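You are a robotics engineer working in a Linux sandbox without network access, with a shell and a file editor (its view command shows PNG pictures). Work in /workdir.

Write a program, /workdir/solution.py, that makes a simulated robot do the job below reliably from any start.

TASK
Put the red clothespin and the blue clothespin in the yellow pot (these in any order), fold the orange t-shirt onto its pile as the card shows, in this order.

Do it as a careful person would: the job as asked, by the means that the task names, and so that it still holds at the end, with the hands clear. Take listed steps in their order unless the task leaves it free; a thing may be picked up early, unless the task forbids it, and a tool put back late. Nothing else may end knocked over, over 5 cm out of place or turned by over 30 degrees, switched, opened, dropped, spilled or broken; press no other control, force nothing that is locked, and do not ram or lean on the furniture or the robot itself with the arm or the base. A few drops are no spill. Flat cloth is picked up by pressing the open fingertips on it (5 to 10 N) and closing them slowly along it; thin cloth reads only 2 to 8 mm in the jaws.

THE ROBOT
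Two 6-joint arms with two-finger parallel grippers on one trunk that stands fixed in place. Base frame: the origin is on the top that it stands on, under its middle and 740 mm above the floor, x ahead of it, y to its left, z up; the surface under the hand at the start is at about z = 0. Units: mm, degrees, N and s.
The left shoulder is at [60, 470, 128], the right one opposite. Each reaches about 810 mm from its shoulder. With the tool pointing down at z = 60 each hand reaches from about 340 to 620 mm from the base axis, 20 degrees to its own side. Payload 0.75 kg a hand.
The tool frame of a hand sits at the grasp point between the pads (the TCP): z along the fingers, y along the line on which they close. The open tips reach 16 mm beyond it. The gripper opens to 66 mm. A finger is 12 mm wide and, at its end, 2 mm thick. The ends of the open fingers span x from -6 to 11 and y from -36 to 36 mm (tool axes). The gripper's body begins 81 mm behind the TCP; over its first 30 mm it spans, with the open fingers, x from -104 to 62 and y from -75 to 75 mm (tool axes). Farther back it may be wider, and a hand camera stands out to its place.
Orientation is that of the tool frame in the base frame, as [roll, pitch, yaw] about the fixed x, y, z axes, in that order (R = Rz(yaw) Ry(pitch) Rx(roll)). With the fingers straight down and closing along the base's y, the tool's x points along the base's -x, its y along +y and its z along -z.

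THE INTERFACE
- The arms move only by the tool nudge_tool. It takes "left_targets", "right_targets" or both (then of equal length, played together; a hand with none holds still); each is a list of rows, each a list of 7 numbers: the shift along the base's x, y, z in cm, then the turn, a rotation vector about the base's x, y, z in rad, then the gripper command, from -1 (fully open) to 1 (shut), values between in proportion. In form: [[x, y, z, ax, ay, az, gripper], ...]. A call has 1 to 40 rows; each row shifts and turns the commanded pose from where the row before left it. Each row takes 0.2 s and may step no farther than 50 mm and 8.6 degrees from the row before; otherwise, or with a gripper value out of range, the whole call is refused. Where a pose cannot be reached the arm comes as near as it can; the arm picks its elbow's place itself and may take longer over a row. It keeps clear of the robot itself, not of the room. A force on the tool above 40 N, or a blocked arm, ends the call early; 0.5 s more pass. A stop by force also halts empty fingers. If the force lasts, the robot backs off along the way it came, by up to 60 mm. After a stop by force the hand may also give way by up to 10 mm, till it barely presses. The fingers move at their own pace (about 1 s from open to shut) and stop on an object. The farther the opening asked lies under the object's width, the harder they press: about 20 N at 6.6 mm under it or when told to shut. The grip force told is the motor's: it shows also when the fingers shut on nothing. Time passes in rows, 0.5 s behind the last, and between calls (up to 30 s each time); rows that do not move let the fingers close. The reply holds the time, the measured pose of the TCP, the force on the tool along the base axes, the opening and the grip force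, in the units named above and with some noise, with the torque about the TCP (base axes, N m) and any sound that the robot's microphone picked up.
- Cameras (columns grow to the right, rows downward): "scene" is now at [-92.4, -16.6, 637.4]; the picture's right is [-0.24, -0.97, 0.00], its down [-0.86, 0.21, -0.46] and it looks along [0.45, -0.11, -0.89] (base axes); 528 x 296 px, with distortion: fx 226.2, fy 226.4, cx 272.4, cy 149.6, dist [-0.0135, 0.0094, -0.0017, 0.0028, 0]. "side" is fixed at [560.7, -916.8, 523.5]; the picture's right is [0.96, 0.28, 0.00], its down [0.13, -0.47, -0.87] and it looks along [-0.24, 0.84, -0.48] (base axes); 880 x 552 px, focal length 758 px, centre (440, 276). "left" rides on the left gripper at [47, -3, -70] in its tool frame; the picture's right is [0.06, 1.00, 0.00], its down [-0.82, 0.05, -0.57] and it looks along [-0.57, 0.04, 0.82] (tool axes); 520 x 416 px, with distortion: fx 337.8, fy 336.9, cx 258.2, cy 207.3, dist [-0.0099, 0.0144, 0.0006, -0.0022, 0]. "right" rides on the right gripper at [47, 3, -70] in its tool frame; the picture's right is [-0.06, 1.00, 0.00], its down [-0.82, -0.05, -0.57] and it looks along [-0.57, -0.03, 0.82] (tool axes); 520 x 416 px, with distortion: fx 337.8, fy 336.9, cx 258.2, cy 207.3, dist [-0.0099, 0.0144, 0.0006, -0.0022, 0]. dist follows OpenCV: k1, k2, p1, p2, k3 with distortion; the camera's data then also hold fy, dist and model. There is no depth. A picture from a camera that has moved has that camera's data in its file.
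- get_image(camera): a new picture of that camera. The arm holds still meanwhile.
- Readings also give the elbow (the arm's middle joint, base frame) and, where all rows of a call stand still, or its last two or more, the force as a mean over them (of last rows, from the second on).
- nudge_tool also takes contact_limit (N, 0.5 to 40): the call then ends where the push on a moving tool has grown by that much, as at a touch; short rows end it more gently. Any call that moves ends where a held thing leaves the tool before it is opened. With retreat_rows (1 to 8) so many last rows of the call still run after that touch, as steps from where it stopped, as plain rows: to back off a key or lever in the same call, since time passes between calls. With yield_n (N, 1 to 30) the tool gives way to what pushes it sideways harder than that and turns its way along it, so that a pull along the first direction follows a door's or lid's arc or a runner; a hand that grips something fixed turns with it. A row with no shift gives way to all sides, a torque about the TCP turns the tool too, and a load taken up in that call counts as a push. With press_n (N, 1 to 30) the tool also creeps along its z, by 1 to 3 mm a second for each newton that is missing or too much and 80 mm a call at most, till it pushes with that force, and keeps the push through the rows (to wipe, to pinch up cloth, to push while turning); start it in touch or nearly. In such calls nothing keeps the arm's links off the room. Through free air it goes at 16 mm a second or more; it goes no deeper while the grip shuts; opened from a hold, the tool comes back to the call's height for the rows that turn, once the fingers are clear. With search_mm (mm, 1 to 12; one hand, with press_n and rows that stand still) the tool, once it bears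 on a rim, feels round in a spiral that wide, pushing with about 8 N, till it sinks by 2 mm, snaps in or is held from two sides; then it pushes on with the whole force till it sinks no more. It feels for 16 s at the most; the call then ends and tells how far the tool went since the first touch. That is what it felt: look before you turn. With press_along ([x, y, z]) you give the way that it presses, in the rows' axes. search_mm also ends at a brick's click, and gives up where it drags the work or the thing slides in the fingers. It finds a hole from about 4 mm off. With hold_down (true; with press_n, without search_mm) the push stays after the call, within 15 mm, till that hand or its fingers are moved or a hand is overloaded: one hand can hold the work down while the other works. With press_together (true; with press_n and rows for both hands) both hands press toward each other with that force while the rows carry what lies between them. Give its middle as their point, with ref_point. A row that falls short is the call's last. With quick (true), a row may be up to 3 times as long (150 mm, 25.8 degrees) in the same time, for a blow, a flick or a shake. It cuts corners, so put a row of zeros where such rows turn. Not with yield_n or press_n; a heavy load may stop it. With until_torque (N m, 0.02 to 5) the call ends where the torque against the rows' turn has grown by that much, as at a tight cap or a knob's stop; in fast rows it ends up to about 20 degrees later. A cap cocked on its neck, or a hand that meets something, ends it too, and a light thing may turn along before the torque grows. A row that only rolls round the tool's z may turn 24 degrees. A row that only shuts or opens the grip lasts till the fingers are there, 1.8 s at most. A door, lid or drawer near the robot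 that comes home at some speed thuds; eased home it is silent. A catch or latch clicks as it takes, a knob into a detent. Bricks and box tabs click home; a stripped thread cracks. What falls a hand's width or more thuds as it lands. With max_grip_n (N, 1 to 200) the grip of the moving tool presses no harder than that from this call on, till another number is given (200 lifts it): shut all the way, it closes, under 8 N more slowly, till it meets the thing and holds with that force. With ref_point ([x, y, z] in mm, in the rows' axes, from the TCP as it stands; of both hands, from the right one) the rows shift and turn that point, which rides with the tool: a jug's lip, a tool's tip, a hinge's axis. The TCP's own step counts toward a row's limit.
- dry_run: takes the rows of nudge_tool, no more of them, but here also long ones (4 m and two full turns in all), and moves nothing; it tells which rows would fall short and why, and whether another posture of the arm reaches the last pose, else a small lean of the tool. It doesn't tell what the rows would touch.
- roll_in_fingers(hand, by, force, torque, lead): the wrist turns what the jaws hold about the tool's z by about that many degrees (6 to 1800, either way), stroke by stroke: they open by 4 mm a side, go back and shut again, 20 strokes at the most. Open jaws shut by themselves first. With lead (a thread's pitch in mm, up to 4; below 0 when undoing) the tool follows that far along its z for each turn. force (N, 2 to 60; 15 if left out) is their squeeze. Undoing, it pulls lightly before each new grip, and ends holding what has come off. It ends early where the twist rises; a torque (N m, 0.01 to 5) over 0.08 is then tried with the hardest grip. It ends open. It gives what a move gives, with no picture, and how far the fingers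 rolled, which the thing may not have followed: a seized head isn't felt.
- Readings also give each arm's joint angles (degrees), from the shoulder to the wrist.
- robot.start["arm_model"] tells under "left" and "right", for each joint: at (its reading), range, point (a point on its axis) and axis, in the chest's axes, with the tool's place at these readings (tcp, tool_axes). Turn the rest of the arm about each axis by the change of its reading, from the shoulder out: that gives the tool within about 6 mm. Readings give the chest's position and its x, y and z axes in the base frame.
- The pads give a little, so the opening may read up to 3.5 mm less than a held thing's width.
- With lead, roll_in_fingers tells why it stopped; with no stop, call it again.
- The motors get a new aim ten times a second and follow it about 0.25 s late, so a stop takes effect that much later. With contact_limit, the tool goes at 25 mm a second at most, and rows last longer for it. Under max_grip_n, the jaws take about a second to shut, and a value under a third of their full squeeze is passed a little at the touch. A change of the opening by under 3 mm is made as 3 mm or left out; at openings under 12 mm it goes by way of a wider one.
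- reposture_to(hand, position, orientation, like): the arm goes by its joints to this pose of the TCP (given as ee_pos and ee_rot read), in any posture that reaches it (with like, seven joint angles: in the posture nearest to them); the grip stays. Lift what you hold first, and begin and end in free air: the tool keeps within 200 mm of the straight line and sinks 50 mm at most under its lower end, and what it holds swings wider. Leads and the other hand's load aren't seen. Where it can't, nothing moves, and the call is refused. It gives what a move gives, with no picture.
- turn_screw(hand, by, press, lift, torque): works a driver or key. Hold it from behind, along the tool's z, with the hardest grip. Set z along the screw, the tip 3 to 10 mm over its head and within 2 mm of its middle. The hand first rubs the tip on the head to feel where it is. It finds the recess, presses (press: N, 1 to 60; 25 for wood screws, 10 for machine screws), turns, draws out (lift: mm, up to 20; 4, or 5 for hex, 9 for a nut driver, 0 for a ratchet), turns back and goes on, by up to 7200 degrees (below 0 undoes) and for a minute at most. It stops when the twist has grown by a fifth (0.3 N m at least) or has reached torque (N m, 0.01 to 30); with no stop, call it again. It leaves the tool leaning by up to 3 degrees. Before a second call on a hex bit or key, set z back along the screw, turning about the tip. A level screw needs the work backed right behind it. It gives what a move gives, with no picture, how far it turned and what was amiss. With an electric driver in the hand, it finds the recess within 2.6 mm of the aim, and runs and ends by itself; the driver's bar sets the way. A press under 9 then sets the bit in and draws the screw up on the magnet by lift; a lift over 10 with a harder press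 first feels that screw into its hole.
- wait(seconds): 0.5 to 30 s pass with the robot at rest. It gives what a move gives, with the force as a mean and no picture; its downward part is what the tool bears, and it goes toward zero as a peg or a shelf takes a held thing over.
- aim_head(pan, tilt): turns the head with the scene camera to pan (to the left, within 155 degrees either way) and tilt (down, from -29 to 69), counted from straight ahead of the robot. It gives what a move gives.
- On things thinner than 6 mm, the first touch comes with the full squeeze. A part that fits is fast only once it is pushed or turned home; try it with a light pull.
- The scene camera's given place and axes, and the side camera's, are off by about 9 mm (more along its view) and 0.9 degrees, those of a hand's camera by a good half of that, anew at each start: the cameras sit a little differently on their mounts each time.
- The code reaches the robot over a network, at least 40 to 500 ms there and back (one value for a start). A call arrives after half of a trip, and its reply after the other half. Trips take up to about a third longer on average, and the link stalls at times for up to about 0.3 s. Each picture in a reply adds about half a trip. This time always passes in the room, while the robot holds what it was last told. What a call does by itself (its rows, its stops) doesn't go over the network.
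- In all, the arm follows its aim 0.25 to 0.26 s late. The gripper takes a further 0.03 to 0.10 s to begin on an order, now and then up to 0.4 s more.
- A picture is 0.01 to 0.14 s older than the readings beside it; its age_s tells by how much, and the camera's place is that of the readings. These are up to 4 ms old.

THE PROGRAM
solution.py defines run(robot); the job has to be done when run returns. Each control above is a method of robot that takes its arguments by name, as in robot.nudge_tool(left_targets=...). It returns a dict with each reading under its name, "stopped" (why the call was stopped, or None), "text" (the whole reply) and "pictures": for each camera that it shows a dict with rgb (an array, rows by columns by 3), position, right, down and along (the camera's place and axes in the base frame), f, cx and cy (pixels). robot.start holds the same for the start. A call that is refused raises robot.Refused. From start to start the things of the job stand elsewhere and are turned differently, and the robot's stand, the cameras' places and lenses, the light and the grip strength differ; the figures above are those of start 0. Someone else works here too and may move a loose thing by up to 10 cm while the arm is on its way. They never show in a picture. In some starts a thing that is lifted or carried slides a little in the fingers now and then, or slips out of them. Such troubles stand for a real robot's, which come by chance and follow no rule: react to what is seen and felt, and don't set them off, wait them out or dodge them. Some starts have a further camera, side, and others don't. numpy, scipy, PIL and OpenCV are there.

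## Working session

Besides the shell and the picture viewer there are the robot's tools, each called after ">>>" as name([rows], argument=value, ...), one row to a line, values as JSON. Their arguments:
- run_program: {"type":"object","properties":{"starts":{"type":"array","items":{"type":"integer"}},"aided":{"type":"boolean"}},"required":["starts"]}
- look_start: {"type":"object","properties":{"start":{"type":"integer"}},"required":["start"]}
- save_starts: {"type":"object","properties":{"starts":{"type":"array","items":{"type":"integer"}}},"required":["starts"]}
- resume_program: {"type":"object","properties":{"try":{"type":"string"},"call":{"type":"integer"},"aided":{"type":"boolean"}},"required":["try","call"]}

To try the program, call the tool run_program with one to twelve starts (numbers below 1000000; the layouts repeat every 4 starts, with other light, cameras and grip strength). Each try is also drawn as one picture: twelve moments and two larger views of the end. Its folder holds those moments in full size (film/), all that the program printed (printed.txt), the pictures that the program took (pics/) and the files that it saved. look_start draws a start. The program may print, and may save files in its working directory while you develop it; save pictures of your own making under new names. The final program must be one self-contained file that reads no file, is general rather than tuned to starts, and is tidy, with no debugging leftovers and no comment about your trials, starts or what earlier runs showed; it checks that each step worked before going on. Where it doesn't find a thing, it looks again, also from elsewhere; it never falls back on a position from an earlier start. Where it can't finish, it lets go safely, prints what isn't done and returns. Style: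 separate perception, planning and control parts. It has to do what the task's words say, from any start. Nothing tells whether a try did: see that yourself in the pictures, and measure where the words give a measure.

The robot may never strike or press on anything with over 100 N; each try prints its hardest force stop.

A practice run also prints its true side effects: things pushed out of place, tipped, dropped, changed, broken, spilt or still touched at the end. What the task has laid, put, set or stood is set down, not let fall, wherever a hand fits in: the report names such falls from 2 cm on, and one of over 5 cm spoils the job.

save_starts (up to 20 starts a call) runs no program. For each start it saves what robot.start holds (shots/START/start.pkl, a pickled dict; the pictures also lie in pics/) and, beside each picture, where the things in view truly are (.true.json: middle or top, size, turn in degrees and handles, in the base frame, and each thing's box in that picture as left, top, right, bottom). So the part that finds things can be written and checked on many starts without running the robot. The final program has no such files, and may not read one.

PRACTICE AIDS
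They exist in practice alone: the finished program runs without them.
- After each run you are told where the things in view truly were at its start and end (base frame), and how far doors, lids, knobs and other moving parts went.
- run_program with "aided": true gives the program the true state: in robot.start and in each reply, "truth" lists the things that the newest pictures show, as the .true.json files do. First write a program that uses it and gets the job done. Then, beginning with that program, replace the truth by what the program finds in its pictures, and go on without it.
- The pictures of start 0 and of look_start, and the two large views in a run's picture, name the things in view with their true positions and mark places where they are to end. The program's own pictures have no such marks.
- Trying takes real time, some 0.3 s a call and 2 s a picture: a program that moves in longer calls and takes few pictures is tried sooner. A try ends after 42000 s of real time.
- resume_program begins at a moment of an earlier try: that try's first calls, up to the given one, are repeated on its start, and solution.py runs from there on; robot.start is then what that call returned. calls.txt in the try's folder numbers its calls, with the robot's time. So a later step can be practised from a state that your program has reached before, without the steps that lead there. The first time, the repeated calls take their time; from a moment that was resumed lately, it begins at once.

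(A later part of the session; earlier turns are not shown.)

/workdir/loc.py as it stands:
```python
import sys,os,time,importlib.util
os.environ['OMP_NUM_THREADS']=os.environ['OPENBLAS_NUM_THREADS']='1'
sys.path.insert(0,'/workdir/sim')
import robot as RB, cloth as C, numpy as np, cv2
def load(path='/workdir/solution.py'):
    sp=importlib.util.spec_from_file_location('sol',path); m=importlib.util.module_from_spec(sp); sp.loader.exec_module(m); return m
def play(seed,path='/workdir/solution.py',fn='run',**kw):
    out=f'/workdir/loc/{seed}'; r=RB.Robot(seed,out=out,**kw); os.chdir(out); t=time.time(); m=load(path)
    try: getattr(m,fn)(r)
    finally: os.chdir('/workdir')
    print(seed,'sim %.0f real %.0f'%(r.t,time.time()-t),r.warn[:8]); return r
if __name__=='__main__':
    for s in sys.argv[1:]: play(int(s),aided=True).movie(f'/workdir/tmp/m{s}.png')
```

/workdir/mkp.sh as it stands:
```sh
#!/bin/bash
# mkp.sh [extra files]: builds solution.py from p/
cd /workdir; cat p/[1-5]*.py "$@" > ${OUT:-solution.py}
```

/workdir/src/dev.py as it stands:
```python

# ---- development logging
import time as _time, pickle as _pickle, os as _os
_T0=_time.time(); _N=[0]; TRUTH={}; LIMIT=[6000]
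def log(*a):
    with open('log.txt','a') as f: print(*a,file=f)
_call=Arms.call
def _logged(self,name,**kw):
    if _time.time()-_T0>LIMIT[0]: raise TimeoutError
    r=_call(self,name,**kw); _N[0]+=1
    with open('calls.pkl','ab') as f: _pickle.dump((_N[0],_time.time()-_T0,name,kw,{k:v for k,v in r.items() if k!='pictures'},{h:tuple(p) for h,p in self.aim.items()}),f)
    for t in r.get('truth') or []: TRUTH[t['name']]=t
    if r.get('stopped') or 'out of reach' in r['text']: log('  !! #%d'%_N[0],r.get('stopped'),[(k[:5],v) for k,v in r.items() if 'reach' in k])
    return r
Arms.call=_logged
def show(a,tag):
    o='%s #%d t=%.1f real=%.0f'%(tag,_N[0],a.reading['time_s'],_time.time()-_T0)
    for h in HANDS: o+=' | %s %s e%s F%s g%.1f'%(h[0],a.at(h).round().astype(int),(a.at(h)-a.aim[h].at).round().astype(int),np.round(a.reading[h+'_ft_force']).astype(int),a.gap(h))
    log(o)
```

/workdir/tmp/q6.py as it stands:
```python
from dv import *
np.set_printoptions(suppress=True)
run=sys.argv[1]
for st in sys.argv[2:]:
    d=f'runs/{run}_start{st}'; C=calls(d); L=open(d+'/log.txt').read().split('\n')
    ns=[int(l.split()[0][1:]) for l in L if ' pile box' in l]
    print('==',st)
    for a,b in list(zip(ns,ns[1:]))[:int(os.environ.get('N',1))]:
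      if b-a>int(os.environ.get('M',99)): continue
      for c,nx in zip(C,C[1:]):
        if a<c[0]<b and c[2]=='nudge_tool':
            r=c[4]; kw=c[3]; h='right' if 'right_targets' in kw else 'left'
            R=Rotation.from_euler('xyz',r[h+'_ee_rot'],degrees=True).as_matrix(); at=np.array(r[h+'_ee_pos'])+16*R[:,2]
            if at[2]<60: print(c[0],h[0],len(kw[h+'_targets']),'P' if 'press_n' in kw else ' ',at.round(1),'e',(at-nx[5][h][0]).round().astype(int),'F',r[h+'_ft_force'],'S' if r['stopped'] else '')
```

>>> run_program(starts=[56,57,58,59,45,50], aided=true)

```text
start 56: the program ran to its end; ended at 78 s after 48 calls; force stops 0; side effects: none; picture: runs/027_start56/film.png
truly, at the start (base frame, mm): red clothespin middle [393.0, -392.0, 9.0], turned 75.0 degrees; yellow pot top [259.0, -334.0, 4.0], turned 101.0 degrees; blue clothespin middle [389.0, -339.0, 9.0], turned 91.0 degrees; orange t-shirt middle [283.0, -14.0, 33.0], its own corners (two of the hem, then the upper outer ends) [[362.0, -7.0, 1.0], [290.0, -19.0, 1.0], [232.0, 85.0, 1.0], [337.0, -90.0, 1.0]], the middle of its top edge [197.0, 9.0, 5.0], 20% lying open; folded green t-shirt middle [298.0, 400.0, 31.0], turned 88.0 degrees; folded blue t-shirt middle [288.0, 399.0, 10.0], turned 85.0 degrees; pot middle [259.0, -334.0, 20.0], turned 101.0 degrees
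truly, at the end (base frame, mm): red clothespin middle [393.0, -392.0, 9.0], turned 75.0 degrees; yellow pot top [259.0, -334.0, 4.0], turned 101.0 degrees; blue clothespin middle [389.0, -339.0, 9.0], turned 91.0 degrees; orange t-shirt middle [406.0, -170.0, 39.0], its own corners (two of the hem, then the upper outer ends) [[474.0, -180.0, 2.0], [417.0, -181.0, 14.0], [390.0, -95.0, 1.0], [429.0, -179.0, 1.0]], the middle of its top edge [367.0, -150.0, 1.0], 16% lying open; folded green t-shirt middle [301.0, 410.0, 31.0], turned 87.0 degrees; pot middle [259.0, -334.0, 20.0], turned 101.0 degrees; folded blue t-shirt middle [291.0, 410.0, 10.0], turned 86.0 degrees

start 57: the program ran to its end; ended at 75 s after 47 calls; force stops 0; side effects: none; picture: runs/027_start57/film.png
truly, at the start (base frame, mm): red clothespin middle [408.0, -382.0, 9.0], turned 75.0 degrees; yellow pot top [251.0, -377.0, 4.0], turned 71.0 degrees; blue clothespin middle [385.0, -325.0, 9.0], turned 90.0 degrees; orange t-shirt middle [284.0, -12.0, 34.0], its own corners (two of the hem, then the upper outer ends) [[278.0, -53.0, 1.0], [258.0, -3.0, 2.0], [277.0, 103.0, 1.0], [343.0, -49.0, 1.0]], the middle of its top edge [276.0, 24.0, 44.0], 18% lying open; folded green t-shirt middle [318.0, 414.0, 31.0], turned 73.0 degrees; pot middle [251.0, -377.0, 20.0], turned 71.0 degrees; folded blue t-shirt middle [308.0, 412.0, 10.0], turned 70.0 degrees
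truly, at the end (base frame, mm): red clothespin middle [408.0, -382.0, 9.0], turned 75.0 degrees; yellow pot top [251.0, -377.0, 4.0], turned 71.0 degrees; blue clothespin middle [385.0, -325.0, 9.0], turned 90.0 degrees; orange t-shirt middle [386.0, -161.0, 37.0], its own corners (two of the hem, then the upper outer ends) [[368.0, -179.0, 1.0], [350.0, -135.0, 2.0], [388.0, -97.0, 1.0], [451.0, -199.0, 1.0]], the middle of its top edge [385.0, -125.0, 53.0], 17% lying open; folded green t-shirt middle [326.0, 414.0, 31.0], turned 66.0 degrees; pot middle [251.0, -377.0, 20.0], turned 71.0 degrees; folded blue t-shirt middle [317.0, 413.0, 10.0], turned 65.0 degrees

start 58: the program ran to its end; ended at 80 s after 48 calls; force stops 0; side effects: none; picture: runs/027_start58/film.png
truly, at the start (base frame, mm): red clothespin middle [405.0, -373.0, 9.0], turned 99.0 degrees; yellow pot top [251.0, -357.0, 4.0], turned 81.0 degrees; blue clothespin middle [386.0, -312.0, 9.0], turned 82.0 degrees; orange t-shirt middle [287.0, 14.0, 33.0], its own corners (two of the hem, then the upper outer ends) [[208.0, 7.0, 1.0], [280.0, 19.0, 1.0], [338.0, -85.0, 1.0], [233.0, 90.0, 1.0]], the middle of its top edge [373.0, -9.0, 5.0], 20% lying open; pot middle [251.0, -357.0, 20.0], turned 81.0 degrees; folding card middle [-160.0, 28.0, 133.0], turned 91.0 degrees
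truly, at the end (base frame, mm): red clothespin middle [405.0, -373.0, 9.0], turned 99.0 degrees; yellow pot top [251.0, -357.0, 4.0], turned 81.0 degrees; blue clothespin middle [386.0, -312.0, 9.0], turned 82.0 degrees; orange t-shirt middle [367.0, -131.0, 31.0], its own corners (two of the hem, then the upper outer ends) [[342.0, -192.0, 5.0], [391.0, -194.0, 5.0], [361.0, -180.0, 1.0], [239.0, -96.0, 1.0]], the middle of its top edge [408.0, -19.0, 8.0], 24% lying open; pot middle [251.0, -357.0, 20.0], turned 81.0 degrees; folded green t-shirt middle [367.0, 424.0, 31.0], turned 79.0 degrees; folded blue t-shirt middle [357.0, 431.0, 10.0], turned 79.0 degrees

start 59: the program ran to its end; ended at 82 s after 47 calls; force stops 0; side effects: none; picture: runs/027_start59/film.png
truly, at the start (base frame, mm): red clothespin middle [345.0, -358.0, 9.0], turned 103.0 degrees; yellow pot top [180.0, -294.0, 4.0], turned 83.0 degrees; blue clothespin middle [332.0, -272.0, 9.0], turned 76.0 degrees; orange t-shirt middle [236.0, 62.0, 34.0], its own corners (two of the hem, then the upper outer ends) [[242.0, 103.0, 1.0], [262.0, 53.0, 2.0], [243.0, -53.0, 1.0], [177.0, 99.0, 1.0]], the middle of its top edge [244.0, 26.0, 44.0], 18% lying open; folded green t-shirt middle [334.0, 453.0, 31.0], turned 93.0 degrees; folded blue t-shirt middle [324.0, 448.0, 10.0], turned 90.0 degrees; pot middle [180.0, -294.0, 20.0], turned 83.0 degrees
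truly, at the end (base frame, mm): red clothespin middle [345.0, -358.0, 9.0], turned 103.0 degrees; yellow pot top [180.0, -294.0, 4.0], turned 83.0 degrees; blue clothespin middle [332.0, -272.0, 9.0], turned 76.0 degrees; orange t-shirt middle [374.0, -148.0, 36.0], its own corners (two of the hem, then the upper outer ends) [[432.0, -125.0, 2.0], [400.0, -179.0, 2.0], [338.0, -229.0, 1.0], [306.0, -106.0, 1.0]], the middle of its top edge [368.0, -194.0, 73.0], 19% lying open; pot middle [180.0, -294.0, 20.0], turned 83.0 degrees; folded green t-shirt middle [332.0, 466.0, 31.0], turned 91.0 degrees; folded blue t-shirt middle [319.0, 463.0, 10.0], turned 91.0 degrees
truly, parts that move: green mailer left front ear turns from 90 (shut) to 0 (open) degrees: -0 at the start, -0 to -0 on the way, -0 at the end; green mailer left inner wall turns from 90 (shut) to 0 (open) degrees: 0 at the start, 0 to 0 on the way, 0 at the end; green mailer left wall top turns from 90 (shut) to 0 (open) degrees: 0 at the start, 0 to 0 on the way, 0 at the end; green mailer left outer wall turns from 90 (shut) to 0 (open) degrees: -0 at the start, -0 to -0 on the way, -0 at the end; green mailer front wall turns from 90 (shut) to 0 (open) degrees: 0 at the start, 0 to 0 on the way, 0 at the end; green mailer right front ear turns from 90 (shut) to 0 (open) degrees: -0 at the start, -0 to -0 on the way, -0 at the end; green mailer right outer wall turns from 90 (shut) to 0 (open) degrees: -0 at the start, -0 to -0 on the way, -0 at the end; green mailer right wall top turns from 90 (shut) to 0 (open) degrees: 0 at the start, 0 to 0 on the way, 0 at the end

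start 45: the program ran to its end; ended at 85 s after 48 calls; force stops 0; side effects: none; picture: runs/027_start45/film.png
truly, at the start (base frame, mm): red clothespin middle [408.0, -382.0, 9.0], turned 75.0 degrees; yellow pot top [251.0, -377.0, 4.0], turned 71.0 degrees; blue clothespin middle [385.0, -325.0, 9.0], turned 90.0 degrees; orange t-shirt middle [284.0, -12.0, 34.0], its own corners (two of the hem, then the upper outer ends) [[278.0, -53.0, 1.0], [258.0, -3.0, 2.0], [277.0, 103.0, 1.0], [343.0, -50.0, 1.0]], the middle of its top edge [276.0, 24.0, 44.0], 18% lying open; pot middle [251.0, -377.0, 20.0], turned 71.0 degrees; folding card middle [-159.0, -24.0, 133.0], turned 90.0 degrees
truly, at the end (base frame, mm): red clothespin middle [408.0, -382.0, 9.0], turned 75.0 degrees; yellow pot top [251.0, -377.0, 4.0], turned 71.0 degrees; blue clothespin middle [385.0, -325.0, 9.0], turned 90.0 degrees; orange t-shirt middle [379.0, -170.0, 24.0], its own corners (two of the hem, then the upper outer ends) [[353.0, -141.0, 1.0], [345.0, -91.0, 2.0], [392.0, -83.0, 31.0], [441.0, -186.0, 1.0]], the middle of its top edge [382.0, -170.0, 45.0], 23% lying open; folded green t-shirt middle [322.0, 423.0, 31.0], turned 67.0 degrees; pot middle [251.0, -377.0, 20.0], turned 71.0 degrees; folded blue t-shirt middle [312.0, 423.0, 10.0], turned 67.0 degrees

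start 50: the program ran to its end; ended at 78 s after 48 calls; force stops 0; side effects: none; picture: runs/027_start50/film.png
truly, at the start (base frame, mm): red clothespin middle [404.0, -373.0, 9.0], turned 99.0 degrees; yellow pot top [251.0, -357.0, 4.0], turned 81.0 degrees; blue clothespin middle [386.0, -312.0, 9.0], turned 82.0 degrees; orange t-shirt middle [287.0, 14.0, 33.0], its own corners (two of the hem, then the upper outer ends) [[208.0, 7.0, 1.0], [280.0, 19.0, 1.0], [338.0, -85.0, 1.0], [233.0, 90.0, 1.0]], the middle of its top edge [373.0, -9.0, 5.0], 20% lying open; folded green t-shirt middle [369.0, 414.0, 31.0], turned 82.0 degrees; folded blue t-shirt middle [359.0, 417.0, 10.0], turned 79.0 degrees; pot middle [251.0, -357.0, 20.0], turned 81.0 degrees
truly, at the end (base frame, mm): red clothespin middle [404.0, -373.0, 9.0], turned 99.0 degrees; yellow pot top [251.0, -357.0, 4.0], turned 81.0 degrees; blue clothespin middle [386.0, -312.0, 9.0], turned 82.0 degrees; orange t-shirt middle [370.0, -131.0, 23.0], its own corners (two of the hem, then the upper outer ends) [[344.0, -237.0, 1.0], [402.0, -183.0, 15.0], [344.0, -169.0, 1.0], [244.0, -100.0, 1.0]], the middle of its top edge [417.0, -12.0, 6.0], 28% lying open; pot middle [251.0, -357.0, 20.0], turned 81.0 degrees; folded green t-shirt middle [359.0, 428.0, 31.0], turned 79.0 degrees; folded blue t-shirt middle [348.0, 434.0, 10.0], turned 78.0 degrees
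```

```bash
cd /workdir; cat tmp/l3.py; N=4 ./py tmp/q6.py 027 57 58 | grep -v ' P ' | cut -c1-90
```

```text
# kinematic smoke test of the later stages, cloth switched off
import sys,os; sys.path.insert(0,'/workdir')
import loc,numpy as np
import robot as RB, cloth as C
for seed in map(int,sys.argv[1:]):
    out=f'/workdir/loc/{seed}'; r=RB.Robot(seed,out=out,aided=True,state=(205,-10,-90,False),noise=0.3); os.chdir(out)
    m=loc.load('/workdir/solution.py'); run=C.J.run; C.J.run=lambda n:None
    m.find_fingertips=lambda v,at,R:v.pixels(at); job=m.Job(r); job.get_ready(); job.calibrate(); job.pile=job.find('pile',m.Scene.pile)[1]
    m.Arms.holds=lambda s,h,l=0: s.aim[h].gap==0
    sc,mask=job.shirt(4); fit=m.fit_shirt(mask); lane=m.free_lane(sc.pot(),job.pile); fr=fit.frame; A=job.arms
    def stage(n): print(seed,n,'t%.0f'%r.t,[w for w in r.warn if 'presses' not in w[1]][:6]); r.warn.clear()
    stage('cal')
    h,g=m.heap_grasp(mask,job.edge,job.pile); A.grab(h,g); m.lay_faults=lambda *a:(0,0,0)
    m.Scene.hanging_length=lambda *a:480.; tip_of=m.tip_of; n=[0]
    def fake(mask,merit):
        n[0]+=1; s=(-1,1)[n[0]%2==0]; return np.array([335.,-25*s]),m.compass(122*s)
    m.tip_of=fake; job.unfold(h,False,lane); stage('unfold'); m.tip_of=tip_of
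    g={'left':m.grasp_along('left',np.array([140.,281]),m.compass(-56),50.,0),'right':m.grasp_along('right',np.array([435.,102]),m.compass(171),44.,0)}
    job.lay_by_side(g,lane); A.let_go(m.HANDS); stage('diag side')
    g=m.side_grasps(mask,fit,job.edge); job.lay_by_side(g,lane); stage('side'); print([fr.local(p.at[:2]).round() for p in A.held().values()])
    job.fold(m.side_fold(fr,A.held(),-1)); stage('near')
    A.pinch(g); job.fold(m.side_fold(fr,A.held(),1)); stage('far')
    body=m.drawn(fr.place(np.array([(-64,0),(62,0),(92,420),(-92,420)])))
    g,f=m.hem_fold(body,fr); A.pinch(g); job.fold(f); stage('hem')
    body=m.drawn(fr.place(np.array([(-88,222),(88,222),(92,420),(-92,420)])))
    m.drawing_miss=lambda *a:np.zeros(3); sc.pile=lambda *a:None; job.shirt=lambda *a:(sc,body); C.X[:C.N,2]=-500
    m.Landmarks.track=lambda s,k,f,v=0:f; job.lay_on_pile(m.Landmarks(body,fr),fr); stage('pile'); print(np.round(r.pile))
    job.put_pile_back(); stage('back'); print(np.round(r.pile))
    C.J.run=run; os.chdir('/workdir')
== 57
26 l 13   [358.1 545.3  23.9] e [-3 -3  4] F [1.8, 1.0, 2.8] 
29 l 23   [271.2 229.9   9.6] e [-4  5 -6] F [-4.5, 3.9, 2.1] 
34 r 12   [238.3   1.5  18.3] e [ 0 -2 -2] F [1.0, 0.7, 3.2] 
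37 r 12   [252.9 149.1  11.7] e [ 3 -5 -7] F [-2.7, -10.9, 3.5] 
41 l 10   [246.8 115.2  16.8] e [ 3  1 -3] F [1.0, -2.0, 2.0] 
44 l 15   [295.1 325.3  13.2] e [-2 -6 -3] F [1.7, -8.8, 5.6] 
== 58
26 l 14   [389.6 549.4  31.2] e [ 1  0 11] F [0.7, 1.6, 2.2] 
30 l 23   [331.9 226.1   7.7] e [-2  6 -5] F [-5.6, 3.7, 2.4] 
35 r 12   [271.5   9.8  15.4] e [ 3  1 -5] F [0.2, 1.5, 3.9] 
38 r 12   [312.2 149.8  16.4] e [  0  -5 -10] F [-5.9, -13.5, 1.5] 
42 l 11   [303.1 118.7  15.3] e [ 1  2 -5] F [1.2, -0.9, 1.8] 
45 l 15   [349.1 324.6   8.7] e [-5 -4 -7] F [5.7, -5.7, -3.8] 
```

```bash
cd /workdir && sed -i 's/job.shirt=lambda \*a:(sc,body);/job.shirt=lambda *a:(sc,body); find=job.find; job.find=lambda w,f:(sc,body) if "shirt" in w else find(w,f);/' tmp/l3.py && ./mkp.sh && ./py tmp/l3.py 0 2 2>&1 | tail -8 | cut -c1-200; ./mkp.sh p/dev.py; mkdir -p old/p028; cp p/*.py old/p028/; tail -3 solution.py
```

```text
[array([-107.,   20.]), array([-139.,  357.])]
2 near t105 []
2 far t117 []
2 hem t133 [(119.8, 'hands collide'), (120.6, 'hands collide'), (120.8, 'hands collide')]
2 pile t173 [(152.6, 'hands collide'), (152.8, 'hands collide'), (153.0, 'hands collide'), (156.1, 'left body hits table'), (156.1, 'hands collide')]
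[327. 146.  82.]
2 back t201 []
[364. 411.  82.]
def run(robot):
    try: _run(robot)
    except Stop: log('TIME')
```

>>> run_program(starts=[60,61,62,63,64,65,66,67,68,69,70,71], aided=true)

```text
start 60: the program crashed; ended at 109 s after 79 calls; force stops 0; side effects: child tee is still touched; picture: runs/028_start60/film.png
truly, at the start (base frame, mm): red clothespin middle [393.0, -392.0, 9.0], turned 75.0 degrees; yellow pot top [259.0, -334.0, 4.0], turned 101.0 degrees; blue clothespin middle [389.0, -339.0, 9.0], turned 91.0 degrees; orange t-shirt middle [283.0, -14.0, 33.0], its own corners (two of the hem, then the upper outer ends) [[362.0, -7.0, 1.0], [290.0, -19.0, 1.0], [232.0, 85.0, 1.0], [337.0, -90.0, 1.0]], the middle of its top edge [197.0, 9.0, 5.0], 20% lying open; pot middle [259.0, -334.0, 20.0], turned 101.0 degrees; folded green t-shirt middle [298.0, 400.0, 31.0], turned 88.0 degrees; folded blue t-shirt middle [288.0, 399.0, 10.0], turned 85.0 degrees; folding card middle [-160.0, 5.0, 133.0], turned 91.0 degrees
truly, at the end (base frame, mm): red clothespin middle [264.0, -353.0, 13.0], turned 99.0 degrees; yellow pot top [259.0, -334.0, 4.0], turned 101.0 degrees; blue clothespin middle [258.0, -317.0, 13.0], turned 100.0 degrees; orange t-shirt middle [573.0, -36.0, 227.0], its own corners (two of the hem, then the upper outer ends) [[580.0, 233.0, 313.0], [601.0, 96.0, 46.0], [536.0, -232.0, 144.0], [538.0, -92.0, 213.0]], the middle of its top edge [595.0, -207.0, 255.0], 23% lying open; folded green t-shirt middle [298.0, 400.0, 31.0], turned 88.0 degrees
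Traceback (most recent call last):
  File "solution.py", line 1658, in run
    try: _run(robot)
         ~~~~^^^^^^^
  File "solution.py", line 1573, in run
    undone = Job(robot).do()
  File "solution.py", line 1565, in do
    if not self.insist(self.do_shirt, 12):
           ~~~~~~~~~~~^^^^^^^^^^^^^^^^^^^
  File "solution.py", line 1545, in insist
    step()
    ~~~~^^
  File "solution.py", line 1537, in do_shirt
    self.lay_on_pile(*self.fold_up())
                      ~~~~~~~~~~~~^^
  File "solution.py", line 1616, in new
    r=old(*a,**k)
  File "solution.py", line 1452, in fold_up
    frame = self.spread()
  File "solution.py", line 1426, in spread
    self.take_up(mask, fit, pot, lane)
    ~~~~~~~~~~~~^^^^^^^^^^^^^^^^^^^^^^
  File "solution.py", line 1415, in take_up
    self.unfold(hand, not heaped, lane)
    ~~~~~~~~~~~^^^^^^^^^^^^^^^^^^^^^^^^
  File "solution.py", line 1386, in unfold
    return self.lay_by_diagonal(lane)
           ~~~~~~~~~~~~~~~~~~~~^^^^^^
  File "solution.py", line 1393, in lay_by_diagonal
    arms.carry(raising_ways(arms.held(), diagonal_drape(lane), self.edge), speed=220)
    ~~~~~~~~~~^^^^^^^^^^^^^^^^^^^^^^^^^^^^^^^^^^^^^^^^^^^^^^^^^^^^^^^^^^^^^^^^^^^^^^^
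  File "solution.py", line 1617, in new
    if after: after(r,*a,**k)
              ~~~~~^^^^^^^^^^
  File "solution.py", line 1625, in <lambda>
    watch(Arms,'carry',lambda r,a,w,**k:snap('side') if len(w)>1 else 0)
                                        ~~~~^^^^^^^^
  File "solution.py", line 1608, in snap
    if c!='side' or 'side' in a.robot.start['pictures']: a.picture(c)
                                                         ~~~~~~~~~^^^
  File "solution.py", line 1038, in picture
    picture = self.call('get_image', camera=self.names[camera])['pictures'][self.names[camera]]
                                            ~~~~~~~~~~^^^^^^^^
KeyError: 'side'

start 61: the program crashed; ended at 111 s after 82 calls; force stops 0; side effects: child tee is still touched; picture: runs/028_start61/film.png
truly, at the start (base frame, mm): red clothespin middle [408.0, -382.0, 9.0], turned 75.0 degrees; yellow pot top [251.0, -377.0, 4.0], turned 71.0 degrees; blue clothespin middle [385.0, -325.0, 9.0], turned 90.0 degrees; orange t-shirt middle [284.0, -12.0, 34.0], its own corners (two of the hem, then the upper outer ends) [[278.0, -53.0, 1.0], [258.0, -3.0, 2.0], [277.0, 103.0, 1.0], [343.0, -50.0, 1.0]], the middle of its top edge [276.0, 24.0, 44.0], 18% lying open; folded green t-shirt middle [318.0, 414.0, 31.0], turned 73.0 degrees; folded blue t-shirt middle [308.0, 412.0, 10.0], turned 70.0 degrees; pot middle [251.0, -377.0, 20.0], turned 71.0 degrees; softener parts tray middle [215.0, 440.0, -182.0], turned 90.0 degrees
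truly, at the end (base frame, mm): red clothespin middle [245.0, -396.0, 13.0], turned 69.0 degrees; yellow pot top [251.0, -377.0, 4.0], turned 71.0 degrees; blue clothespin middle [257.0, -365.0, 13.0], turned 70.0 degrees; orange t-shirt middle [586.0, -9.0, 270.0], its own corners (two of the hem, then the upper outer ends) [[581.0, 214.0, 309.0], [565.0, 208.0, 316.0], [553.0, -101.0, 163.0], [662.0, -17.0, 155.0]], the middle of its top edge [570.0, -156.0, 306.0], 22% lying open; folded green t-shirt middle [318.0, 414.0, 31.0], turned 73.0 degrees
truly, parts that move: green mailer left inner wall turns from 90 (shut) to 0 (open) degrees: 0 at the start, 0 to 0 on the way, 0 at the end; green mailer left wall top turns from 90 (shut) to 0 (open) degrees: 0 at the start, 0 to 0 on the way, 0 at the end; green mailer left front ear turns from 90 (shut) to 0 (open) degrees: -0 at the start, -0 to -0 on the way, -0 at the end; green mailer left outer wall turns from 90 (shut) to 0 (open) degrees: -0 at the start, -0 to -0 on the way, -0 at the end
Traceback (most recent call last):
  File "solution.py", line 1658, in run
    try: _run(robot)
         ~~~~^^^^^^^
  File "solution.py", line 1573, in run
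    undone = Job(robot).do()
  File "solution.py", line 1565, in do
    if not self.insist(self.do_shirt, 12):
           ~~~~~~~~~~~^^^^^^^^^^^^^^^^^^^
  File "solution.py", line 1545, in insist
    step()
    ~~~~^^
  File "solution.py", line 1537, in do_shirt
    self.lay_on_pile(*self.fold_up())
                      ~~~~~~~~~~~~^^
  File "solution.py", line 1616, in new
    r=old(*a,**k)
  File "solution.py", line 1452, in fold_up
    frame = self.spread()
  File "solution.py", line 1426, in spread
    self.take_up(mask, fit, pot, lane)
    ~~~~~~~~~~~~^^^^^^^^^^^^^^^^^^^^^^
  File "solution.py", line 1415, in take_up
    self.unfold(hand, not heaped, lane)
    ~~~~~~~~~~~^^^^^^^^^^^^^^^^^^^^^^^^
  File "solution.py", line 1386, in unfold
    return self.lay_by_diagonal(lane)
           ~~~~~~~~~~~~~~~~~~~~^^^^^^
  File "solution.py", line 1393, in lay_by_diagonal
    arms.carry(raising_ways(arms.held(), diagonal_drape(lane), self.edge), speed=220)
    ~~~~~~~~~~^^^^^^^^^^^^^^^^^^^^^^^^^^^^^^^^^^^^^^^^^^^^^^^^^^^^^^^^^^^^^^^^^^^^^^^
  File "solution.py", line 1617, in new
    if after: after(r,*a,**k)
              ~~~~~^^^^^^^^^^
  File "solution.py", line 1625, in <lambda>
    watch(Arms,'carry',lambda r,a,w,**k:snap('side') if len(w)>1 else 0)
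                                        ~~~~^^^^^^^^
  File "solution.py", line 1608, in snap
    if c!='side' or 'side' in a.robot.start['pictures']: a.picture(c)
                                                         ~~~~~~~~~^^^
  File "solution.py", line 1038, in picture
    picture = self.call('get_image', camera=self.names[camera])['pictures'][self.names[camera]]
                                            ~~~~~~~~~~^^^^^^^^
KeyError: 'side'

start 62: the program crashed; ended at 100 s after 82 calls; force stops 0; side effects: child tee is still touched; picture: runs/028_start62/film.png
truly, at the start (base frame, mm): red clothespin middle [404.0, -373.0, 9.0], turned 99.0 degrees; yellow pot top [251.0, -357.0, 4.0], turned 81.0 degrees; blue clothespin middle [386.0, -312.0, 9.0], turned 82.0 degrees; orange t-shirt middle [287.0, 14.0, 33.0], its own corners (two of the hem, then the upper outer ends) [[208.0, 7.0, 1.0], [280.0, 19.0, 1.0], [338.0, -85.0, 1.0], [233.0, 90.0, 1.0]], the middle of its top edge [373.0, -9.0, 5.0], 20% lying open; pot middle [251.0, -357.0, 20.0], turned 81.0 degrees
truly, at the end (base frame, mm): red clothespin middle [249.0, -366.0, 13.0], turned 87.0 degrees; yellow pot top [251.0, -356.0, 4.0], turned 81.0 degrees; blue clothespin middle [253.0, -335.0, 13.0], turned 86.0 degrees; orange t-shirt middle [595.0, 31.0, 212.0], its own corners (two of the hem, then the upper outer ends) [[625.0, -158.0, 58.0], [556.0, -214.0, 306.0], [618.0, 72.0, 197.0], [621.0, 170.0, 22.0]], the middle of its top edge [581.0, 231.0, 276.0], 22% lying open; folded green t-shirt middle [369.0, 414.0, 31.0], turned 82.0 degrees; folded blue t-shirt middle [359.0, 417.0, 10.0], turned 79.0 degrees
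Traceback (most recent call last):
  File "solution.py", line 1658, in run
    try: _run(robot)
         ~~~~^^^^^^^
  File "solution.py", line 1573, in run
    undone = Job(robot).do()
  File "solution.py", line 1565, in do
    if not self.insist(self.do_shirt, 12):
           ~~~~~~~~~~~^^^^^^^^^^^^^^^^^^^
  File "solution.py", line 1545, in insist
    step()
    ~~~~^^
  File "solution.py", line 1537, in do_shirt
    self.lay_on_pile(*self.fold_up())
                      ~~~~~~~~~~~~^^
  File "solution.py", line 1616, in new
    r=old(*a,**k)
  File "solution.py", line 1452, in fold_up
    frame = self.spread()
  File "solution.py", line 1426, in spread
    self.take_up(mask, fit, pot, lane)
    ~~~~~~~~~~~~^^^^^^^^^^^^^^^^^^^^^^
  File "solution.py", line 1415, in take_up
    self.unfold(hand, not heaped, lane)
    ~~~~~~~~~~~^^^^^^^^^^^^^^^^^^^^^^^^
  File "solution.py", line 1386, in unfold
    return self.lay_by_diagonal(lane)
           ~~~~~~~~~~~~~~~~~~~~^^^^^^
  File "solution.py", line 1393, in lay_by_diagonal
    arms.carry(raising_ways(arms.held(), diagonal_drape(lane), self.edge), speed=220)
    ~~~~~~~~~~^^^^^^^^^^^^^^^^^^^^^^^^^^^^^^^^^^^^^^^^^^^^^^^^^^^^^^^^^^^^^^^^^^^^^^^
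  File "solution.py", line 1617, in new
    if after: after(r,*a,**k)
              ~~~~~^^^^^^^^^^
  File "solution.py", line 1625, in <lambda>
    watch(Arms,'carry',lambda r,a,w,**k:snap('side') if len(w)>1 else 0)
                                        ~~~~^^^^^^^^
  File "solution.py", line 1608, in snap
    if c!='side' or 'side' in a.robot.start['pictures']: a.picture(c)
                                                         ~~~~~~~~~^^^
  File "solution.py", line 1038, in picture
    picture = self.call('get_image', camera=self.names[camera])['pictures'][self.names[camera]]
                                            ~~~~~~~~~~^^^^^^^^
KeyError: 'side'

start 63: the program crashed; ended at 102 s after 81 calls; force stops 0; side effects: child tee is still touched; picture: runs/028_start63/film.png
truly, at the start (base frame, mm): red clothespin middle [345.0, -358.0, 9.0], turned 103.0 degrees; yellow pot top [180.0, -294.0, 4.0], turned 83.0 degrees; blue clothespin middle [332.0, -272.0, 9.0], turned 76.0 degrees; orange t-shirt middle [236.0, 61.0, 34.0], its own corners (two of the hem, then the upper outer ends) [[242.0, 103.0, 1.0], [262.0, 53.0, 2.0], [243.0, -53.0, 1.0], [177.0, 99.0, 1.0]], the middle of its top edge [244.0, 26.0, 44.0], 18% lying open; pot middle [180.0, -294.0, 20.0], turned 83.0 degrees
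truly, at the end (base frame, mm): red clothespin middle [176.0, -311.0, 13.0], turned 86.0 degrees; yellow pot top [180.0, -294.0, 4.0], turned 83.0 degrees; blue clothespin middle [187.0, -281.0, 13.0], turned 85.0 degrees; orange t-shirt middle [526.0, 40.0, 237.0], its own corners (two of the hem, then the upper outer ends) [[488.0, 259.0, 197.0], [554.0, 226.0, 230.0], [572.0, -96.0, 146.0], [537.0, -26.0, 71.0]], the middle of its top edge [508.0, -170.0, 285.0], 24% lying open; folded green t-shirt middle [334.0, 453.0, 31.0], turned 93.0 degrees; folded blue t-shirt middle [324.0, 448.0, 10.0], turned 90.0 degrees
Traceback (most recent call last):
  File "solution.py", line 1658, in run
    try: _run(robot)
         ~~~~^^^^^^^
  File "solution.py", line 1573, in run
    undone = Job(robot).do()
  File "solution.py", line 1565, in do
    if not self.insist(self.do_shirt, 12):
           ~~~~~~~~~~~^^^^^^^^^^^^^^^^^^^
  File "solution.py", line 1545, in insist
    step()
    ~~~~^^
  File "solution.py", line 1537, in do_shirt
    self.lay_on_pile(*self.fold_up())
                      ~~~~~~~~~~~~^^
  File "solution.py", line 1616, in new
    r=old(*a,**k)
  File "solution.py", line 1452, in fold_up
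    frame = self.spread()
  File "solution.py", line 1426, in spread
    self.take_up(mask, fit, pot, lane)
    ~~~~~~~~~~~~^^^^^^^^^^^^^^^^^^^^^^
  File "solution.py", line 1415, in take_up
    self.unfold(hand, not heaped, lane)
    ~~~~~~~~~~~^^^^^^^^^^^^^^^^^^^^^^^^
  File "solution.py", line 1386, in unfold
    return self.lay_by_diagonal(lane)
           ~~~~~~~~~~~~~~~~~~~~^^^^^^
  File "solution.py", line 1393, in lay_by_diagonal
    arms.carry(raising_ways(arms.held(), diagonal_drape(lane), self.edge), speed=220)
    ~~~~~~~~~~^^^^^^^^^^^^^^^^^^^^^^^^^^^^^^^^^^^^^^^^^^^^^^^^^^^^^^^^^^^^^^^^^^^^^^^
  File "solution.py", line 1617, in new
    if after: after(r,*a,**k)
              ~~~~~^^^^^^^^^^
  File "solution.py", line 1625, in <lambda>
    watch(Arms,'carry',lambda r,a,w,**k:snap('side') if len(w)>1 else 0)
                                        ~~~~^^^^^^^^
  File "solution.py", line 1608, in snap
    if c!='side' or 'side' in a.robot.start['pictures']: a.picture(c)
                                                         ~~~~~~~~~^^^
  File "solution.py", line 1038, in picture
    picture = self.call('get_image', camera=self.names[camera])['pictures'][self.names[camera]]
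                                            ~~~~~~~~~~^^^^^^^^
KeyError: 'side'

start 64: the program crashed; ended at 116 s after 81 calls; force stops 0; side effects: child tee is still touched; picture: runs/028_start64/film.png
truly, at the start (base frame, mm): red clothespin middle [393.0, -392.0, 9.0], turned 75.0 degrees; yellow pot top [259.0, -334.0, 4.0], turned 101.0 degrees; blue clothespin middle [389.0, -339.0, 9.0], turned 91.0 degrees; orange t-shirt middle [283.0, -14.0, 33.0], its own corners (two of the hem, then the upper outer ends) [[362.0, -7.0, 1.0], [290.0, -19.0, 1.0], [232.0, 85.0, 1.0], [337.0, -90.0, 1.0]], the middle of its top edge [197.0, 9.0, 5.0], 20% lying open; folded green t-shirt middle [298.0, 400.0, 31.0], turned 88.0 degrees; folded blue t-shirt middle [288.0, 399.0, 10.0], turned 85.0 degrees; pot middle [259.0, -334.0, 20.0], turned 101.0 degrees
truly, at the end (base frame, mm): red clothespin middle [267.0, -352.0, 13.0], turned 99.0 degrees; yellow pot top [259.0, -334.0, 4.0], turned 101.0 degrees; blue clothespin middle [252.0, -321.0, 13.0], turned 98.0 degrees; orange t-shirt middle [589.0, -22.0, 229.0], its own corners (two of the hem, then the upper outer ends) [[580.0, 219.0, 317.0], [601.0, 73.0, 93.0], [536.0, -237.0, 225.0], [641.0, 25.0, 65.0]], the middle of its top edge [607.0, -186.0, 211.0], 24% lying open; folded green t-shirt middle [298.0, 400.0, 31.0], turned 88.0 degrees
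Traceback (most recent call last):
  File "solution.py", line 1658, in run
    try: _run(robot)
         ~~~~^^^^^^^
  File "solution.py", line 1573, in run
    undone = Job(robot).do()
  File "solution.py", line 1565, in do
    if not self.insist(self.do_shirt, 12):
           ~~~~~~~~~~~^^^^^^^^^^^^^^^^^^^
  File "solution.py", line 1545, in insist
    step()
    ~~~~^^
  File "solution.py", line 1537, in do_shirt
    self.lay_on_pile(*self.fold_up())
                      ~~~~~~~~~~~~^^
  File "solution.py", line 1616, in new
    r=old(*a,**k)
  File "solution.py", line 1452, in fold_up
    frame = self.spread()
  File "solution.py", line 1426, in spread
    self.take_up(mask, fit, pot, lane)
    ~~~~~~~~~~~~^^^^^^^^^^^^^^^^^^^^^^
  File "solution.py", line 1415, in take_up
    self.unfold(hand, not heaped, lane)
    ~~~~~~~~~~~^^^^^^^^^^^^^^^^^^^^^^^^
  File "solution.py", line 1386, in unfold
    return self.lay_by_diagonal(lane)
           ~~~~~~~~~~~~~~~~~~~~^^^^^^
  File "solution.py", line 1393, in lay_by_diagonal
    arms.carry(raising_ways(arms.held(), diagonal_drape(lane), self.edge), speed=220)
    ~~~~~~~~~~^^^^^^^^^^^^^^^^^^^^^^^^^^^^^^^^^^^^^^^^^^^^^^^^^^^^^^^^^^^^^^^^^^^^^^^
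  File "solution.py", line 1617, in new
    if after: after(r,*a,**k)
              ~~~~~^^^^^^^^^^
  File "solution.py", line 1625, in <lambda>
    watch(Arms,'carry',lambda r,a,w,**k:snap('side') if len(w)>1 else 0)
                                        ~~~~^^^^^^^^
  File "solution.py", line 1608, in snap
    if c!='side' or 'side' in a.robot.start['pictures']: a.picture(c)
                                                         ~~~~~~~~~^^^
  File "solution.py", line 1038, in picture
    picture = self.call('get_image', camera=self.names[camera])['pictures'][self.names[camera]]
                                            ~~~~~~~~~~^^^^^^^^
KeyError: 'side'

start 65: the program crashed; ended at 136 s after 93 calls; force stops 0; side effects: child tee is still touched; picture: runs/028_start65/film.png
truly, at the start (base frame, mm): red clothespin middle [408.0, -382.0, 9.0], turned 75.0 degrees; yellow pot top [251.0, -377.0, 4.0], turned 71.0 degrees; blue clothespin middle [385.0, -325.0, 9.0], turned 90.0 degrees; orange t-shirt middle [284.0, -12.0, 34.0], its own corners (two of the hem, then the upper outer ends) [[278.0, -53.0, 1.0], [258.0, -3.0, 2.0], [277.0, 103.0, 1.0], [343.0, -50.0, 1.0]], the middle of its top edge [276.0, 24.0, 44.0], 18% lying open; folded green t-shirt middle [318.0, 414.0, 31.0], turned 73.0 degrees; folded blue t-shirt middle [308.0, 412.0, 10.0], turned 70.0 degrees; pot middle [251.0, -377.0, 20.0], turned 71.0 degrees
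truly, at the end (base frame, mm): red clothespin middle [242.0, -393.0, 13.0], turned 70.0 degrees; yellow pot top [251.0, -377.0, 4.0], turned 71.0 degrees; blue clothespin middle [254.0, -366.0, 13.0], turned 70.0 degrees; orange t-shirt middle [594.0, -32.0, 229.0], its own corners (two of the hem, then the upper outer ends) [[558.0, 229.0, 288.0], [608.0, 87.0, 82.0], [621.0, -233.0, 161.0], [623.0, 6.0, 114.0]], the middle of its top edge [605.0, -202.0, 265.0], 21% lying open; folded green t-shirt middle [318.0, 414.0, 31.0], turned 73.0 degrees
truly, parts that move: green mailer left front ear turns from 90 (shut) to 0 (open) degrees: -0 at the start, -0 to -0 on the way, -0 at the end; green mailer front wall turns from 90 (shut) to 0 (open) degrees: 0 at the start, 0 to 0 on the way, 0 at the end
Traceback (most recent call last):
  File "solution.py", line 1658, in run
    try: _run(robot)
         ~~~~^^^^^^^
  File "solution.py", line 1573, in run
    undone = Job(robot).do()
  File "solution.py", line 1565, in do
    if not self.insist(self.do_shirt, 12):
           ~~~~~~~~~~~^^^^^^^^^^^^^^^^^^^
  File "solution.py", line 1545, in insist
    step()
    ~~~~^^
  File "solution.py", line 1537, in do_shirt
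    self.lay_on_pile(*self.fold_up())
                      ~~~~~~~~~~~~^^
  File "solution.py", line 1616, in new
    r=old(*a,**k)
  File "solution.py", line 1452, in fold_up
    frame = self.spread()
  File "solution.py", line 1426, in spread
    self.take_up(mask, fit, pot, lane)
    ~~~~~~~~~~~~^^^^^^^^^^^^^^^^^^^^^^
  File "solution.py", line 1415, in take_up
    self.unfold(hand, not heaped, lane)
    ~~~~~~~~~~~^^^^^^^^^^^^^^^^^^^^^^^^
  File "solution.py", line 1386, in unfold
    return self.lay_by_diagonal(lane)
           ~~~~~~~~~~~~~~~~~~~~^^^^^^
  File "solution.py", line 1393, in lay_by_diagonal
    arms.carry(raising_ways(arms.held(), diagonal_drape(lane), self.edge), speed=220)
    ~~~~~~~~~~^^^^^^^^^^^^^^^^^^^^^^^^^^^^^^^^^^^^^^^^^^^^^^^^^^^^^^^^^^^^^^^^^^^^^^^
  File "solution.py", line 1617, in new
    if after: after(r,*a,**k)
              ~~~~~^^^^^^^^^^
  File "solution.py", line 1625, in <lambda>
    watch(Arms,'carry',lambda r,a,w,**k:snap('side') if len(w)>1 else 0)
                                        ~~~~^^^^^^^^
  File "solution.py", line 1608, in snap
    if c!='side' or 'side' in a.robot.start['pictures']: a.picture(c)
                                                         ~~~~~~~~~^^^
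  File "solution.py", line 1038, in picture
    picture = self.call('get_image', camera=self.names[camera])['pictures'][self.names[camera]]
                                            ~~~~~~~~~~^^^^^^^^
KeyError: 'side'

start 66: the program crashed; ended at 111 s after 81 calls; force stops 0; side effects: child tee is still touched; picture: runs/028_start66/film.png
truly, at the start (base frame, mm): red clothespin middle [404.0, -373.0, 9.0], turned 99.0 degrees; yellow pot top [251.0, -357.0, 4.0], turned 81.0 degrees; blue clothespin middle [386.0, -312.0, 9.0], turned 82.0 degrees; orange t-shirt middle [287.0, 14.0, 33.0], its own corners (two of the hem, then the upper outer ends) [[208.0, 7.0, 1.0], [280.0, 19.0, 1.0], [338.0, -85.0, 1.0], [233.0, 90.0, 1.0]], the middle of its top edge [373.0, -9.0, 5.0], 20% lying open; pot middle [251.0, -357.0, 20.0], turned 81.0 degrees
truly, at the end (base frame, mm): red clothespin middle [252.0, -369.0, 13.0], turned 85.0 degrees; yellow pot top [251.0, -355.0, 4.0], turned 81.0 degrees; blue clothespin middle [253.0, -334.0, 13.0], turned 87.0 degrees; orange t-shirt middle [585.0, 17.0, 243.0], its own corners (two of the hem, then the upper outer ends) [[574.0, -230.0, 300.0], [554.0, -182.0, 295.0], [625.0, 129.0, 166.0], [629.0, 27.0, 101.0]], the middle of its top edge [586.0, 215.0, 275.0], 21% lying open; folded green t-shirt middle [369.0, 414.0, 31.0], turned 82.0 degrees; folded blue t-shirt middle [359.0, 417.0, 10.0], turned 79.0 degrees
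Traceback (most recent call last):
  File "solution.py", line 1658, in run
    try: _run(robot)
         ~~~~^^^^^^^
  File "solution.py", line 1573, in run
    undone = Job(robot).do()
  File "solution.py", line 1565, in do
    if not self.insist(self.do_shirt, 12):
           ~~~~~~~~~~~^^^^^^^^^^^^^^^^^^^
  File "solution.py", line 1545, in insist
    step()
    ~~~~^^
  File "solution.py", line 1537, in do_shirt
    self.lay_on_pile(*self.fold_up())
                      ~~~~~~~~~~~~^^
  File "solution.py", line 1616, in new
    r=old(*a,**k)
  File "solution.py", line 1452, in fold_up
    frame = self.spread()
  File "solution.py", line 1426, in spread
    self.take_up(mask, fit, pot, lane)
    ~~~~~~~~~~~~^^^^^^^^^^^^^^^^^^^^^^
  File "solution.py", line 1415, in take_up
    self.unfold(hand, not heaped, lane)
    ~~~~~~~~~~~^^^^^^^^^^^^^^^^^^^^^^^^
  File "solution.py", line 1386, in unfold
    return self.lay_by_diagonal(lane)
           ~~~~~~~~~~~~~~~~~~~~^^^^^^
  File "solution.py", line 1393, in lay_by_diagonal
    arms.carry(raising_ways(arms.held(), diagonal_drape(lane), self.edge), speed=220)
    ~~~~~~~~~~^^^^^^^^^^^^^^^^^^^^^^^^^^^^^^^^^^^^^^^^^^^^^^^^^^^^^^^^^^^^^^^^^^^^^^^
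  File "solution.py", line 1617, in new
    if after: after(r,*a,**k)
              ~~~~~^^^^^^^^^^
  File "solution.py", line 1625, in <lambda>
    watch(Arms,'carry',lambda r,a,w,**k:snap('side') if len(w)>1 else 0)
                                        ~~~~^^^^^^^^
  File "solution.py", line 1608, in snap
    if c!='side' or 'side' in a.robot.start['pictures']: a.picture(c)
                                                         ~~~~~~~~~^^^
  File "solution.py", line 1038, in picture
    picture = self.call('get_image', camera=self.names[camera])['pictures'][self.names[camera]]
                                            ~~~~~~~~~~^^^^^^^^
KeyError: 'side'

start 67: the program crashed; ended at 110 s after 81 calls; force stops 0; side effects: child tee is still touched; picture: runs/028_start67/film.png
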